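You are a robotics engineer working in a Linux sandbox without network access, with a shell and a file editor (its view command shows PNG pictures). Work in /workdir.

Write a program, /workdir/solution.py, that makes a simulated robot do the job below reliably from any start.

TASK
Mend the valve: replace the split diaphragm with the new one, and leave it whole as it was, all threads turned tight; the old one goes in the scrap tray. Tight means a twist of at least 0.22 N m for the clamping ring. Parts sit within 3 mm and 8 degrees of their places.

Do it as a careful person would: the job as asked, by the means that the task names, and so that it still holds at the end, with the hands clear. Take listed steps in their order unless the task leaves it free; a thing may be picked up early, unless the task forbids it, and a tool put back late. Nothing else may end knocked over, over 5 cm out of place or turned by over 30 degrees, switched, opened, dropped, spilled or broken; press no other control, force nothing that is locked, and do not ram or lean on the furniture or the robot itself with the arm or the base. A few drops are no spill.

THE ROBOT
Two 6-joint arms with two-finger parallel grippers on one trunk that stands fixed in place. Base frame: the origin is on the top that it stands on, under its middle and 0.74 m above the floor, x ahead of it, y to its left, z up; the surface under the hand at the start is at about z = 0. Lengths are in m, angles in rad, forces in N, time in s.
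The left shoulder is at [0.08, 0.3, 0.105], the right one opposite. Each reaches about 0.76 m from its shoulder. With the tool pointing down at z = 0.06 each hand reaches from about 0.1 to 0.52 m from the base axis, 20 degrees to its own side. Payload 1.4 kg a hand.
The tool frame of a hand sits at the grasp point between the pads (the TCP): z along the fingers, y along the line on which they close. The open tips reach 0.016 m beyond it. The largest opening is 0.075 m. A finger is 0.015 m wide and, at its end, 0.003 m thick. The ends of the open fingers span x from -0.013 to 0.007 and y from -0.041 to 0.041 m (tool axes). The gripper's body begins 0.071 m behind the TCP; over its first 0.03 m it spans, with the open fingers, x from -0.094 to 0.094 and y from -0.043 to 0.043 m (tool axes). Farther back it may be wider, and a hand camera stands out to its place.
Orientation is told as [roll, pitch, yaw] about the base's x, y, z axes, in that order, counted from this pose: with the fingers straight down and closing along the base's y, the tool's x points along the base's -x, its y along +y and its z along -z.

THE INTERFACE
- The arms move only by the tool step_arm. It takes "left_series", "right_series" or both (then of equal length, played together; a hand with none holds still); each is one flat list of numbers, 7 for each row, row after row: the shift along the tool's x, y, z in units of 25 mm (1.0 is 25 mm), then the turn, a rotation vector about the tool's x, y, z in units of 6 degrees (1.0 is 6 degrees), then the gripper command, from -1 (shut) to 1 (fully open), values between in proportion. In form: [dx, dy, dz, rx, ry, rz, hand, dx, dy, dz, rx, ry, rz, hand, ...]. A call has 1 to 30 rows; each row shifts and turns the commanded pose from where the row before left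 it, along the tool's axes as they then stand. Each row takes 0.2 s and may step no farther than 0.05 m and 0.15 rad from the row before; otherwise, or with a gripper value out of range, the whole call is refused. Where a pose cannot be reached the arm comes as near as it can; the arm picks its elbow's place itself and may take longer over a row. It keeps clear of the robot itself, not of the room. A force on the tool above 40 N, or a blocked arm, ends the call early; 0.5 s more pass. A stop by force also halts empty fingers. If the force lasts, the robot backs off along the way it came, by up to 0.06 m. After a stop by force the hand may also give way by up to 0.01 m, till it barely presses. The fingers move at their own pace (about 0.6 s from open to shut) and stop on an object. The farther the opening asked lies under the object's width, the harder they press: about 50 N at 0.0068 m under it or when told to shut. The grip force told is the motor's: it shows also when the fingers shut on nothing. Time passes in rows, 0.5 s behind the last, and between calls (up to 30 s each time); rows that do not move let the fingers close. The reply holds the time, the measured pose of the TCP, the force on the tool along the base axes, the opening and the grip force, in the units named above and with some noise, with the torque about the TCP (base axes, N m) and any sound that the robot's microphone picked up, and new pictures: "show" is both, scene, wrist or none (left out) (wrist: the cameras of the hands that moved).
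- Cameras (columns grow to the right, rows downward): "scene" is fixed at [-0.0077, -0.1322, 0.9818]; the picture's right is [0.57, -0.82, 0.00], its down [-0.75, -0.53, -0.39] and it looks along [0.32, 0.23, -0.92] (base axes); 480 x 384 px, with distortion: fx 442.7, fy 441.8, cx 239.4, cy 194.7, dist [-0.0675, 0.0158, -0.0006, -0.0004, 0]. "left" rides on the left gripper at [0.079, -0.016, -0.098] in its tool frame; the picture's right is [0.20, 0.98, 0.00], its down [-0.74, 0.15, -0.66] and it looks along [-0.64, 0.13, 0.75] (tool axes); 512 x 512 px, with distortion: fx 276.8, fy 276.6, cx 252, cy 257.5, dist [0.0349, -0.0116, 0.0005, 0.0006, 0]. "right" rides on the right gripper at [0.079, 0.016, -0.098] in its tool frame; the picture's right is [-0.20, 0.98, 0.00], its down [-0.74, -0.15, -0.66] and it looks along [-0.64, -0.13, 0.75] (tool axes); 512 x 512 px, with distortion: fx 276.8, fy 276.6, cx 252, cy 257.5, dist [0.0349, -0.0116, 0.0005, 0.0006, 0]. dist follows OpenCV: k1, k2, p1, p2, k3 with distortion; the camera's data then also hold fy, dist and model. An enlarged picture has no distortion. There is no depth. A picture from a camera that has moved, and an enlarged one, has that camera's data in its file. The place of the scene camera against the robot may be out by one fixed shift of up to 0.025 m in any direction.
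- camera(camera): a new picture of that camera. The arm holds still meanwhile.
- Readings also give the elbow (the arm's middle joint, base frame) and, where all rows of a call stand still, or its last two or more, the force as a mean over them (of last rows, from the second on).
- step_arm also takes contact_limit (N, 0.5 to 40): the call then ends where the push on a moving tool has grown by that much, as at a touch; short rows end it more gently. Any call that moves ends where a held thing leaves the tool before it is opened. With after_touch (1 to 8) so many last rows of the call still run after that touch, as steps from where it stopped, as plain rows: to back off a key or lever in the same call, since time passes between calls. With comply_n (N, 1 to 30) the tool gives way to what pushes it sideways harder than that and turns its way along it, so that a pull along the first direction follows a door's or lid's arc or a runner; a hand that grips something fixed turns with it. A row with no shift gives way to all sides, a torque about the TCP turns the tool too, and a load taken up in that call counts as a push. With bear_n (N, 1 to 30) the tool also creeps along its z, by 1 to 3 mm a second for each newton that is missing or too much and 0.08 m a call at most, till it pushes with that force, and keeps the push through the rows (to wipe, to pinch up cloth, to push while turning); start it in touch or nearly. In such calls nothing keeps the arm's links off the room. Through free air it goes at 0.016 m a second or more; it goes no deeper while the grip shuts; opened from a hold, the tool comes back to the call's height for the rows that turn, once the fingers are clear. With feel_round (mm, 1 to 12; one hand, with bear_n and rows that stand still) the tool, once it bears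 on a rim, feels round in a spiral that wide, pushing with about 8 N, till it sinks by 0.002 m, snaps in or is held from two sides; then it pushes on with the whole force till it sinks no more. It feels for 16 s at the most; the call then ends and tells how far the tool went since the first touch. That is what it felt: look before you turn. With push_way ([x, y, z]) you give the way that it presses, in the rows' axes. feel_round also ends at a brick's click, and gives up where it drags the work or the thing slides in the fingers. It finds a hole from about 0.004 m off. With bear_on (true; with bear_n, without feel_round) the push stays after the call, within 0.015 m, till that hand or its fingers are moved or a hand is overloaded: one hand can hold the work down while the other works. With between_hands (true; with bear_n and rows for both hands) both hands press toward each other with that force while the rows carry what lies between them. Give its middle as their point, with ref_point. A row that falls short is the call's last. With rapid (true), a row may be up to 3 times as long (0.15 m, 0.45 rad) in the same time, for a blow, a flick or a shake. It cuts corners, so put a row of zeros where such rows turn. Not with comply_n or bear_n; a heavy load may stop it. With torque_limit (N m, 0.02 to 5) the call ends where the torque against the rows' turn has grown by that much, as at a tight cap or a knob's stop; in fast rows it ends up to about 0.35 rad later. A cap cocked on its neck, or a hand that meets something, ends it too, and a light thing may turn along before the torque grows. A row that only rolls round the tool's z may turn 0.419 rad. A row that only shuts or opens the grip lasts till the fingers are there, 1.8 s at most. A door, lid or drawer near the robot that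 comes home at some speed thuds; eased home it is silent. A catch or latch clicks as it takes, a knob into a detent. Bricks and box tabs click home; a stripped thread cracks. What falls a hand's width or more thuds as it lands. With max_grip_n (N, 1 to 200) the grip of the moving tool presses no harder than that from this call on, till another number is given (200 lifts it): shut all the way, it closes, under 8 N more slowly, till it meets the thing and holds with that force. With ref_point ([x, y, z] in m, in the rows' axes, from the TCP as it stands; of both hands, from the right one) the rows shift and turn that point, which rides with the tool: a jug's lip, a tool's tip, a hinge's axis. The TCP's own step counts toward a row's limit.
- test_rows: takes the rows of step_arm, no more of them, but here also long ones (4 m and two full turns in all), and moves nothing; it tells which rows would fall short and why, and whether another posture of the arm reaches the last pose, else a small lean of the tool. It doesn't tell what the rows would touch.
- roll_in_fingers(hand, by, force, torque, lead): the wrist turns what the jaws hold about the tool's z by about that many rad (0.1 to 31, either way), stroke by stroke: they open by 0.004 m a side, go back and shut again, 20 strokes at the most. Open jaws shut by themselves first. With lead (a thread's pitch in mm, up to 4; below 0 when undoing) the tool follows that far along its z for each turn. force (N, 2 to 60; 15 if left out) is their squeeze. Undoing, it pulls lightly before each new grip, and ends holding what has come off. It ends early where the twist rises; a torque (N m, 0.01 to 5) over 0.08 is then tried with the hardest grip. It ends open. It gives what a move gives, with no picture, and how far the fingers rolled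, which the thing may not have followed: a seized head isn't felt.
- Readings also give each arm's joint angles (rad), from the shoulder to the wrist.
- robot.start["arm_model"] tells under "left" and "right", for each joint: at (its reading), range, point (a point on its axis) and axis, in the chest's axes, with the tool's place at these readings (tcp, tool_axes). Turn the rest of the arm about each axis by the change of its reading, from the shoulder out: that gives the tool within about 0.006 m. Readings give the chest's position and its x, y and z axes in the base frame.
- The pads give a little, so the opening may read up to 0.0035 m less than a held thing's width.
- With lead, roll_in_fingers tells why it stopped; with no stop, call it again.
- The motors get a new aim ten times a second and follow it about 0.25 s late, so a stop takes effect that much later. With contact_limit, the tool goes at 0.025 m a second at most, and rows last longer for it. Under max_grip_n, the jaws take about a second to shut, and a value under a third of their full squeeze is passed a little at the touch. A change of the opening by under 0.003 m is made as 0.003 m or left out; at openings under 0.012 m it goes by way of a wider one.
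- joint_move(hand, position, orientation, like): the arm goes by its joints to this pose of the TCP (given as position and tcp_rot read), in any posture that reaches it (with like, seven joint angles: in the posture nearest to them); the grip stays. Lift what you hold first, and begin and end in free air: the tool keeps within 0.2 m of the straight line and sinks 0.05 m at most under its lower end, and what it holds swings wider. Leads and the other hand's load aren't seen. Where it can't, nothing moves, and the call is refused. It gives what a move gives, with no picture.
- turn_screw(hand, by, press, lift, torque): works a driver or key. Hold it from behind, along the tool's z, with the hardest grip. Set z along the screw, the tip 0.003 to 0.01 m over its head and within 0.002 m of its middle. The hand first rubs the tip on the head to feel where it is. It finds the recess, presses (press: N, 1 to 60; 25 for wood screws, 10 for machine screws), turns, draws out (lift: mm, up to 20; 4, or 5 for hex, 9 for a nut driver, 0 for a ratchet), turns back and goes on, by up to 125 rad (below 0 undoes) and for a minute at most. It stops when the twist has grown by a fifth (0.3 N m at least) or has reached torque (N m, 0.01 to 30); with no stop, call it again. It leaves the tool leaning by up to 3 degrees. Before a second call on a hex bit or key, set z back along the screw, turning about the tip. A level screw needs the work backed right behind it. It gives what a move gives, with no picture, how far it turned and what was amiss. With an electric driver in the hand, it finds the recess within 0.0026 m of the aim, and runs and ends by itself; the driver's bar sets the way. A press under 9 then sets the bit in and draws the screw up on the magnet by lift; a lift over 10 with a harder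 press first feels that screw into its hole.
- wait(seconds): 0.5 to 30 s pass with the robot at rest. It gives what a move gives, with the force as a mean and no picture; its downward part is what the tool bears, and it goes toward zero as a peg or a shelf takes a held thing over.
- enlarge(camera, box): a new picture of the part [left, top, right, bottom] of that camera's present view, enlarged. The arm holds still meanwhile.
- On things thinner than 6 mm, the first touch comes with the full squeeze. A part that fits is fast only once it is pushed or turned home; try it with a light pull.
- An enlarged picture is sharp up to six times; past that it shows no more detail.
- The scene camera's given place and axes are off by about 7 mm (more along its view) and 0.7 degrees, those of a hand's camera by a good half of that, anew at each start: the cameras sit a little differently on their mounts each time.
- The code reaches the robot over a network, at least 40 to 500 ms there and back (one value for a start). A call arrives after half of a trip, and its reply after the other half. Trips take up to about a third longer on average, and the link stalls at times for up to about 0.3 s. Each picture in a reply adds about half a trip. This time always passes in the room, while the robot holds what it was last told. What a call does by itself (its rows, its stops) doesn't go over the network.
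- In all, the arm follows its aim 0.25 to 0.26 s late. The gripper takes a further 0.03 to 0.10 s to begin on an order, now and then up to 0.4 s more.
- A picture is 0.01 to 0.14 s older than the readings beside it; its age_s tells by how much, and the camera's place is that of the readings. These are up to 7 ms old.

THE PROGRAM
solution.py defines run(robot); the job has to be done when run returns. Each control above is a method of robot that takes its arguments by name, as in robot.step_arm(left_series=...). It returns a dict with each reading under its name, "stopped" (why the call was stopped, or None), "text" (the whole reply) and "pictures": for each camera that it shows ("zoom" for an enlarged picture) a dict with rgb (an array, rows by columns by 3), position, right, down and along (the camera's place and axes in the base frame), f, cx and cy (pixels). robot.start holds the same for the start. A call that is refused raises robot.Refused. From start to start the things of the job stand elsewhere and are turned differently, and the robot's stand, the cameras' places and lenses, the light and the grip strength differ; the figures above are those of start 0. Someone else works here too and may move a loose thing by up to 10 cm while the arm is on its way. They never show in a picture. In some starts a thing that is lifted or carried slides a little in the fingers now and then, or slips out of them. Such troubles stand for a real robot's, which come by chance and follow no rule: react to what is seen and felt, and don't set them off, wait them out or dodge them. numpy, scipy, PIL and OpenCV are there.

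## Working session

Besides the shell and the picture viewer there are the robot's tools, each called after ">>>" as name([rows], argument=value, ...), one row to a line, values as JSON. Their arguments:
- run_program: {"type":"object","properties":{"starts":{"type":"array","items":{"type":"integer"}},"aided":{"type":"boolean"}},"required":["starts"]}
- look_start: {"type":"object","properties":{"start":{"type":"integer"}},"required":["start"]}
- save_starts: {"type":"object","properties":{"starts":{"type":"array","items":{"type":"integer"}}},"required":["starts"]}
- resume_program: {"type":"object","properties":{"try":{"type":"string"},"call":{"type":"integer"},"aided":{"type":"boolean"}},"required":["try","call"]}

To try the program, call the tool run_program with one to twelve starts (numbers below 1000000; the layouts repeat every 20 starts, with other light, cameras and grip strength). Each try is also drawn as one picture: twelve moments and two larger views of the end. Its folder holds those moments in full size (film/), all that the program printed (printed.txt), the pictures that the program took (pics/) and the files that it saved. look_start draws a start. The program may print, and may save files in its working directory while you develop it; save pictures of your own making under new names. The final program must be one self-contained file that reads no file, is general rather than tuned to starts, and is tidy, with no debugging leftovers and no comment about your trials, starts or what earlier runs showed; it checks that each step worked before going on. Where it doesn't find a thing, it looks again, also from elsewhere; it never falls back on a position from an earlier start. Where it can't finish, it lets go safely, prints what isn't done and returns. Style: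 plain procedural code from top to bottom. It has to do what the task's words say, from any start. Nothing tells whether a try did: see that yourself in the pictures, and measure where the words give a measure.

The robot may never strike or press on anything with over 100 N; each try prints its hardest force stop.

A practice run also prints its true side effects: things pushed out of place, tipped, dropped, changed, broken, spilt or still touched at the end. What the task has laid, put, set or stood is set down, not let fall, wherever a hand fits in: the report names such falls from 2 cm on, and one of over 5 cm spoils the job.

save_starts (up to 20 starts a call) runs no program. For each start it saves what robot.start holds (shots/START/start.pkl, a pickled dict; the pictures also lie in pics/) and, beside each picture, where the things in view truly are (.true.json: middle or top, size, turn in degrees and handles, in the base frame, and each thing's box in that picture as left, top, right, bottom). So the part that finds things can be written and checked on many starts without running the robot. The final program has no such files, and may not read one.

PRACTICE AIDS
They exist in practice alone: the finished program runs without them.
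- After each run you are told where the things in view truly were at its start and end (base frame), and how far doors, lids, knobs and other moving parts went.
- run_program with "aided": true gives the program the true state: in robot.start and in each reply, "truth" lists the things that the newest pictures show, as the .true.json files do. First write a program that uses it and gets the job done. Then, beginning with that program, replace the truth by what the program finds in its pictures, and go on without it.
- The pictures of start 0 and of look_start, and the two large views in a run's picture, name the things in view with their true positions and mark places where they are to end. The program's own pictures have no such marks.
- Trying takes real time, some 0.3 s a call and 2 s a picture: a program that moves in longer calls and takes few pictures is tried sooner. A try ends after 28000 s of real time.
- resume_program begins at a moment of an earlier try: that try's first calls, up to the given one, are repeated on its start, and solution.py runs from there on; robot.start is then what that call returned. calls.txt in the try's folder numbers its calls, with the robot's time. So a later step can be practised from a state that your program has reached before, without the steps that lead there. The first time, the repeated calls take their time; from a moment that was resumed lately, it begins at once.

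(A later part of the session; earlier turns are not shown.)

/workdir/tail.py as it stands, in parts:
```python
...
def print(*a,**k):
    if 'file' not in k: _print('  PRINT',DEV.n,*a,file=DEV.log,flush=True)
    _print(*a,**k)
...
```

```bash
cd /workdir && python - <<'E'
import glob,json,cv2,numpy as np
fs=sorted(glob.glob('/workdir/runs/055_start411/pics/*.png'))
print([f.split('/')[-1] for f in fs[20:56]])
ims=[]
for f in fs[28:49]:
    im=cv2.resize(cv2.imread(f),(260,260));cv2.putText(im,f.split('/')[-1][:-4],(3,14),0,0.5,(0,255,255),1);ims.append(im)
cv2.imwrite('/workdir/v/s411.png',np.vstack([np.hstack(ims[i:i+7]) for i in range(0,21,7)]))
E
```

```text
['043_zoom.png', '047_zoom.png', '048_zoom.png', '051_zoom.png', '053_zoom.png', '067_zoom.png', '069_left.png', '070_zoom.png', '083_zoom.png', '087_zoom.png', '088_zoom.png', '090_zoom.png', '092_zoom.png', '104_zoom.png', '107_left.png', '108_zoom.png', '118_left.png', '119_zoom.png', '132_zoom.png', '136_zoom.png', '138_zoom.png', '219_zoom.png', '220_zoom.png', '222_zoom.png', '224_zoom.png', '233_zoom.png', '235_left.png', '236_zoom.png', '246_zoom.png', '249_zoom.png', '250_zoom.png', '253_zoom.png', '255_zoom.png', '266_zoom.png', '270_left.png', '271_zoom.png']
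```

View /workdir/v/s411.png

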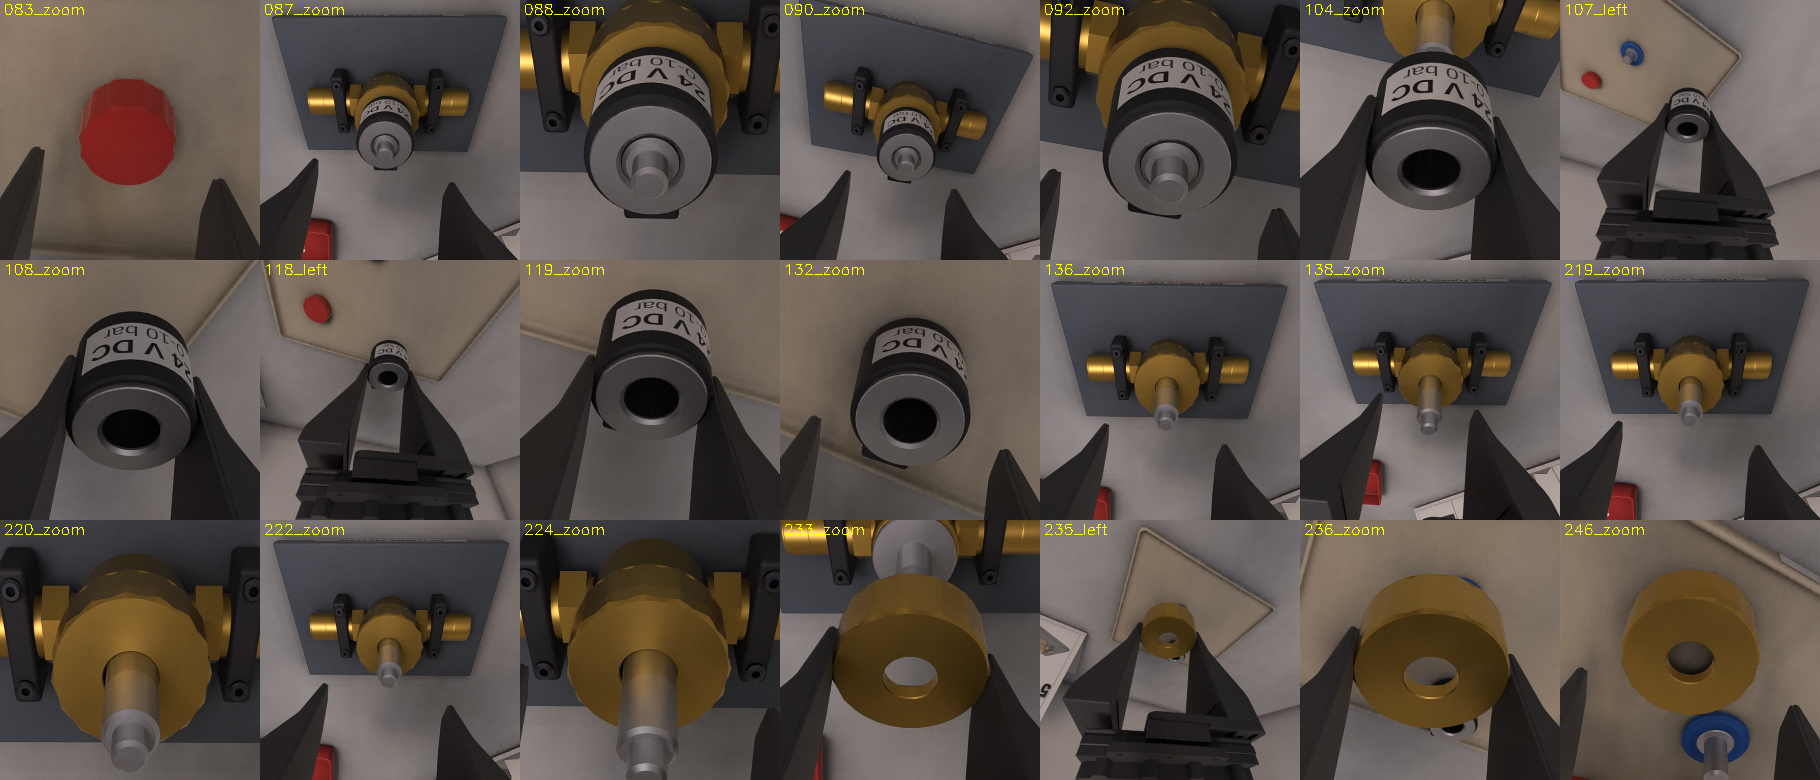

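```bash
cd /workdir && python - <<'E'
import glob,cv2,numpy as np
for r in ('056_start416','051_start216','056_start417','055_start408'):
    fs=sorted(glob.glob(f'/workdir/runs/{r}/pics/*.png'));n=[int(f.split('/')[-1][:3]) for f in fs]
    print(r,len(fs),[(a,b-a) for a,b in zip(n,n[1:]) if b-a>16])
fs=sorted(glob.glob('/workdir/runs/056_start416/pics/*.png'))
ims=[]
for f in fs[-56:]:
    im=cv2.resize(cv2.imread(f),(220,220));cv2.putText(im,f.split('/')[-1][:-4],(3,14),0,0.5,(0,255,255),1);ims.append(im)
cv2.imwrite('/workdir/v/s416.png',np.vstack([np.hstack(ims[i:i+8]) for i in range(0,56,8)]))
E
```

```text
056_start416 130 [(124, 130), (291, 19), (333, 17), (546, 24), (576, 178), (807, 22)]
051_start216 116 [(126, 108), (443, 25), (475, 147), (644, 22)]
056_start417 119 [(126, 81), (359, 17), (399, 23), (428, 114), (564, 22)]
055_start408 122 [(147, 80), (422, 22), (450, 139), (615, 22)]
```

View /workdir/v/s416.png

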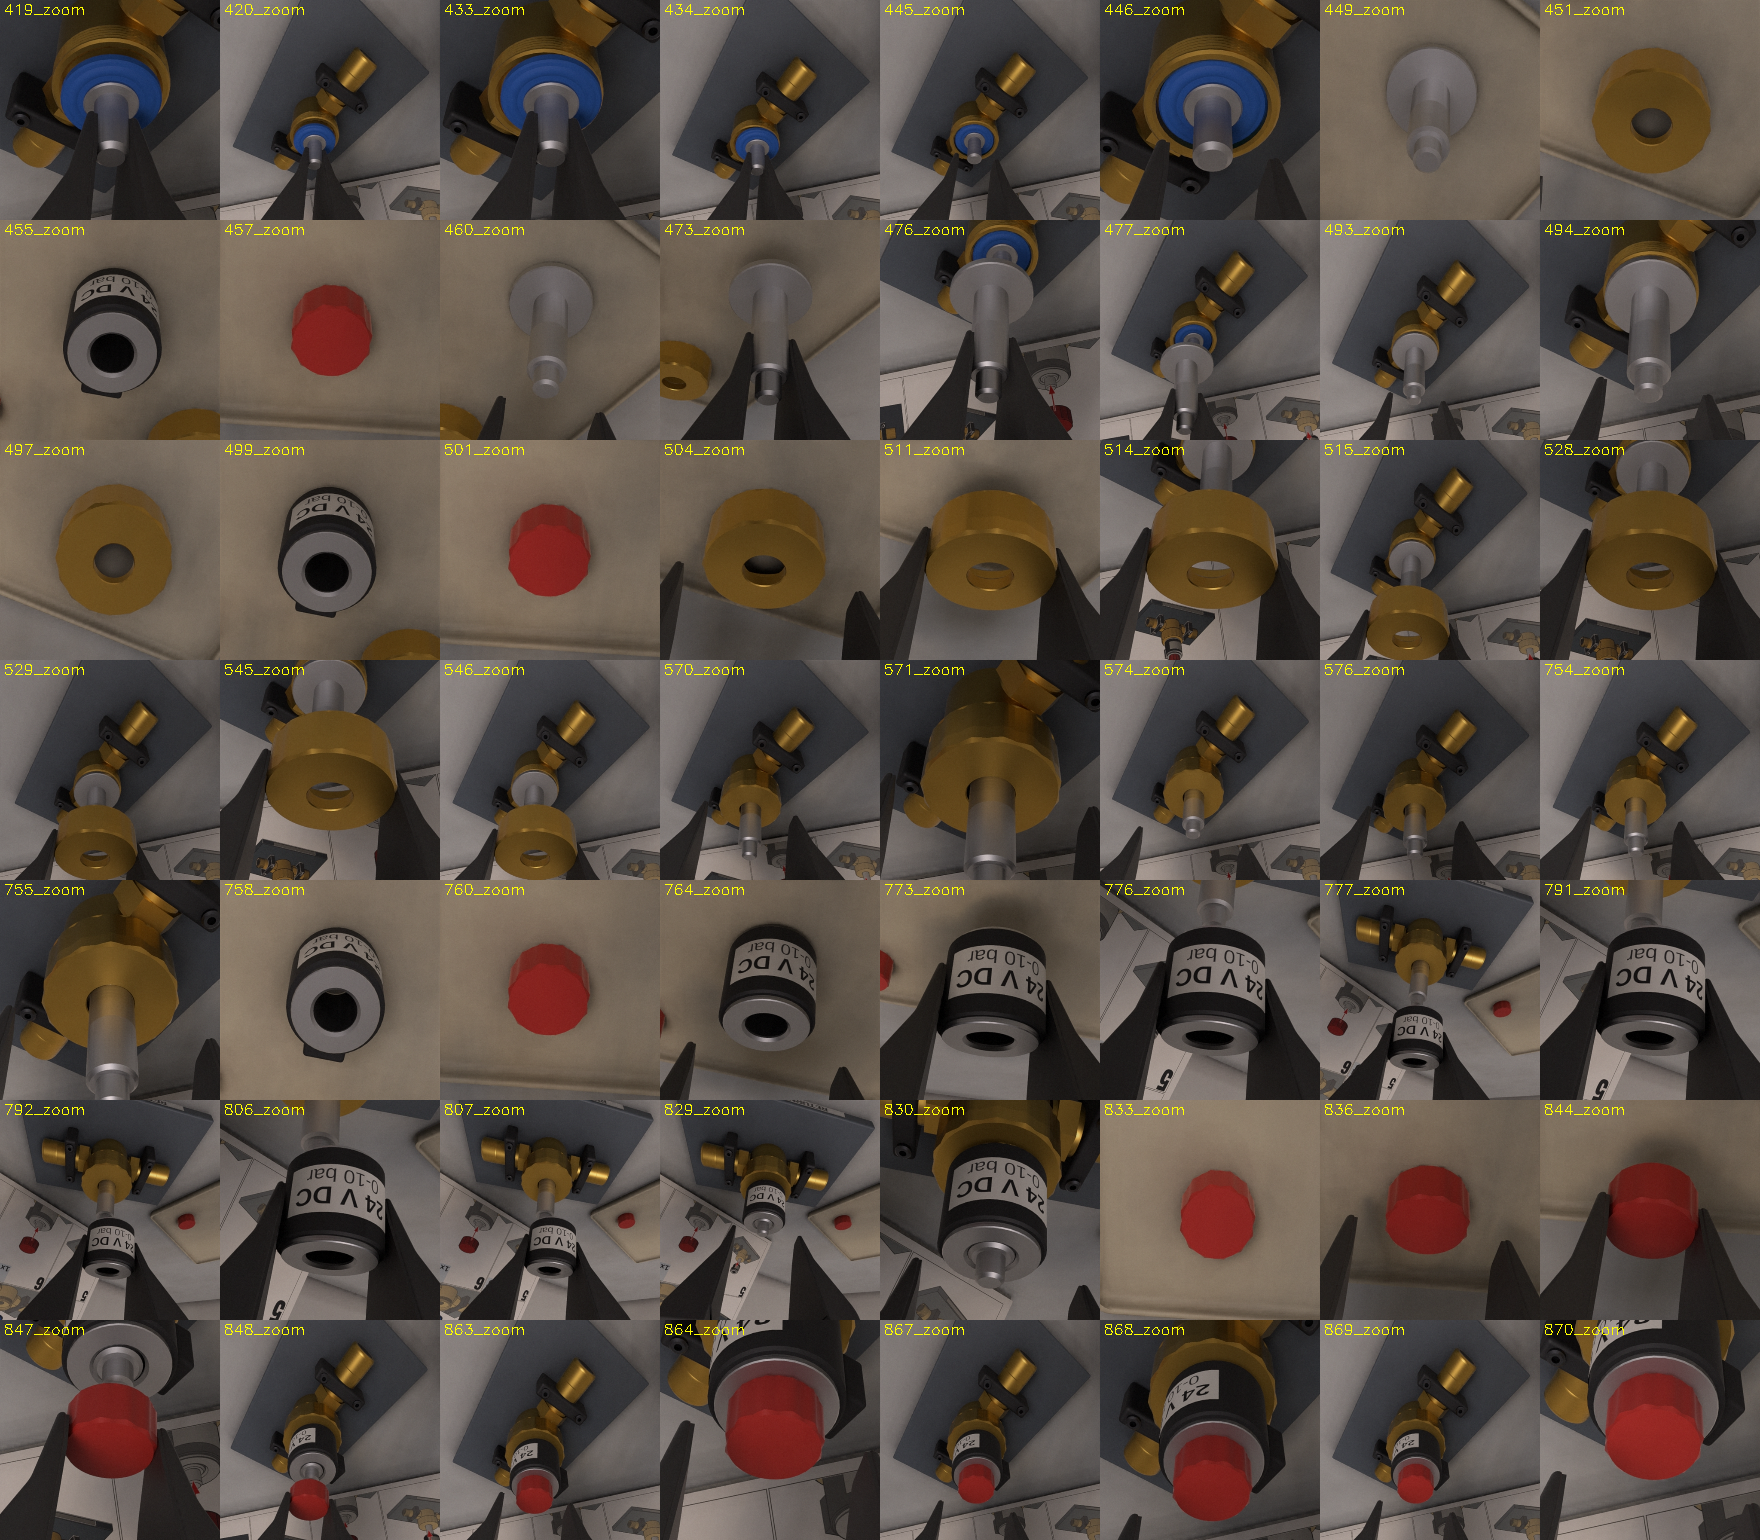

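```bash
cd /workdir && md5sum solution.py runs/055_start400/solution.py runs/056_start533/solution.py && cat src/*.py | cmp - solution.py && python lint.py && grep -nEi "open\(|pickle|truth|exec\(|debug|trial|todo|start [0-9]" solution.py; grep -l "The valve is mended" runs/05[56]_*/printed.txt | wc -l; grep -l "left the tool" runs/05[56]_*/printed.txt | wc -l; cat runs/05[56]_*/printed.txt | grep -c "left the tool"; cat runs/05[56]_*/printed.txt | grep -o "[0-9.]* N m" | sort | uniq -c
```

```text
6d620ad3605b985d6e5ed51c1a3d7456  solution.py
6d620ad3605b985d6e5ed51c1a3d7456  runs/055_start400/solution.py
6d620ad3605b985d6e5ed51c1a3d7456  runs/056_start533/solution.py
unused []
lines 1698 longest 120 over 125: 0
24
7
9
      2 0.33 N m
     11 0.34 N m
      6 0.35 N m
      3 0.36 N m
      2 0.39 N m
```

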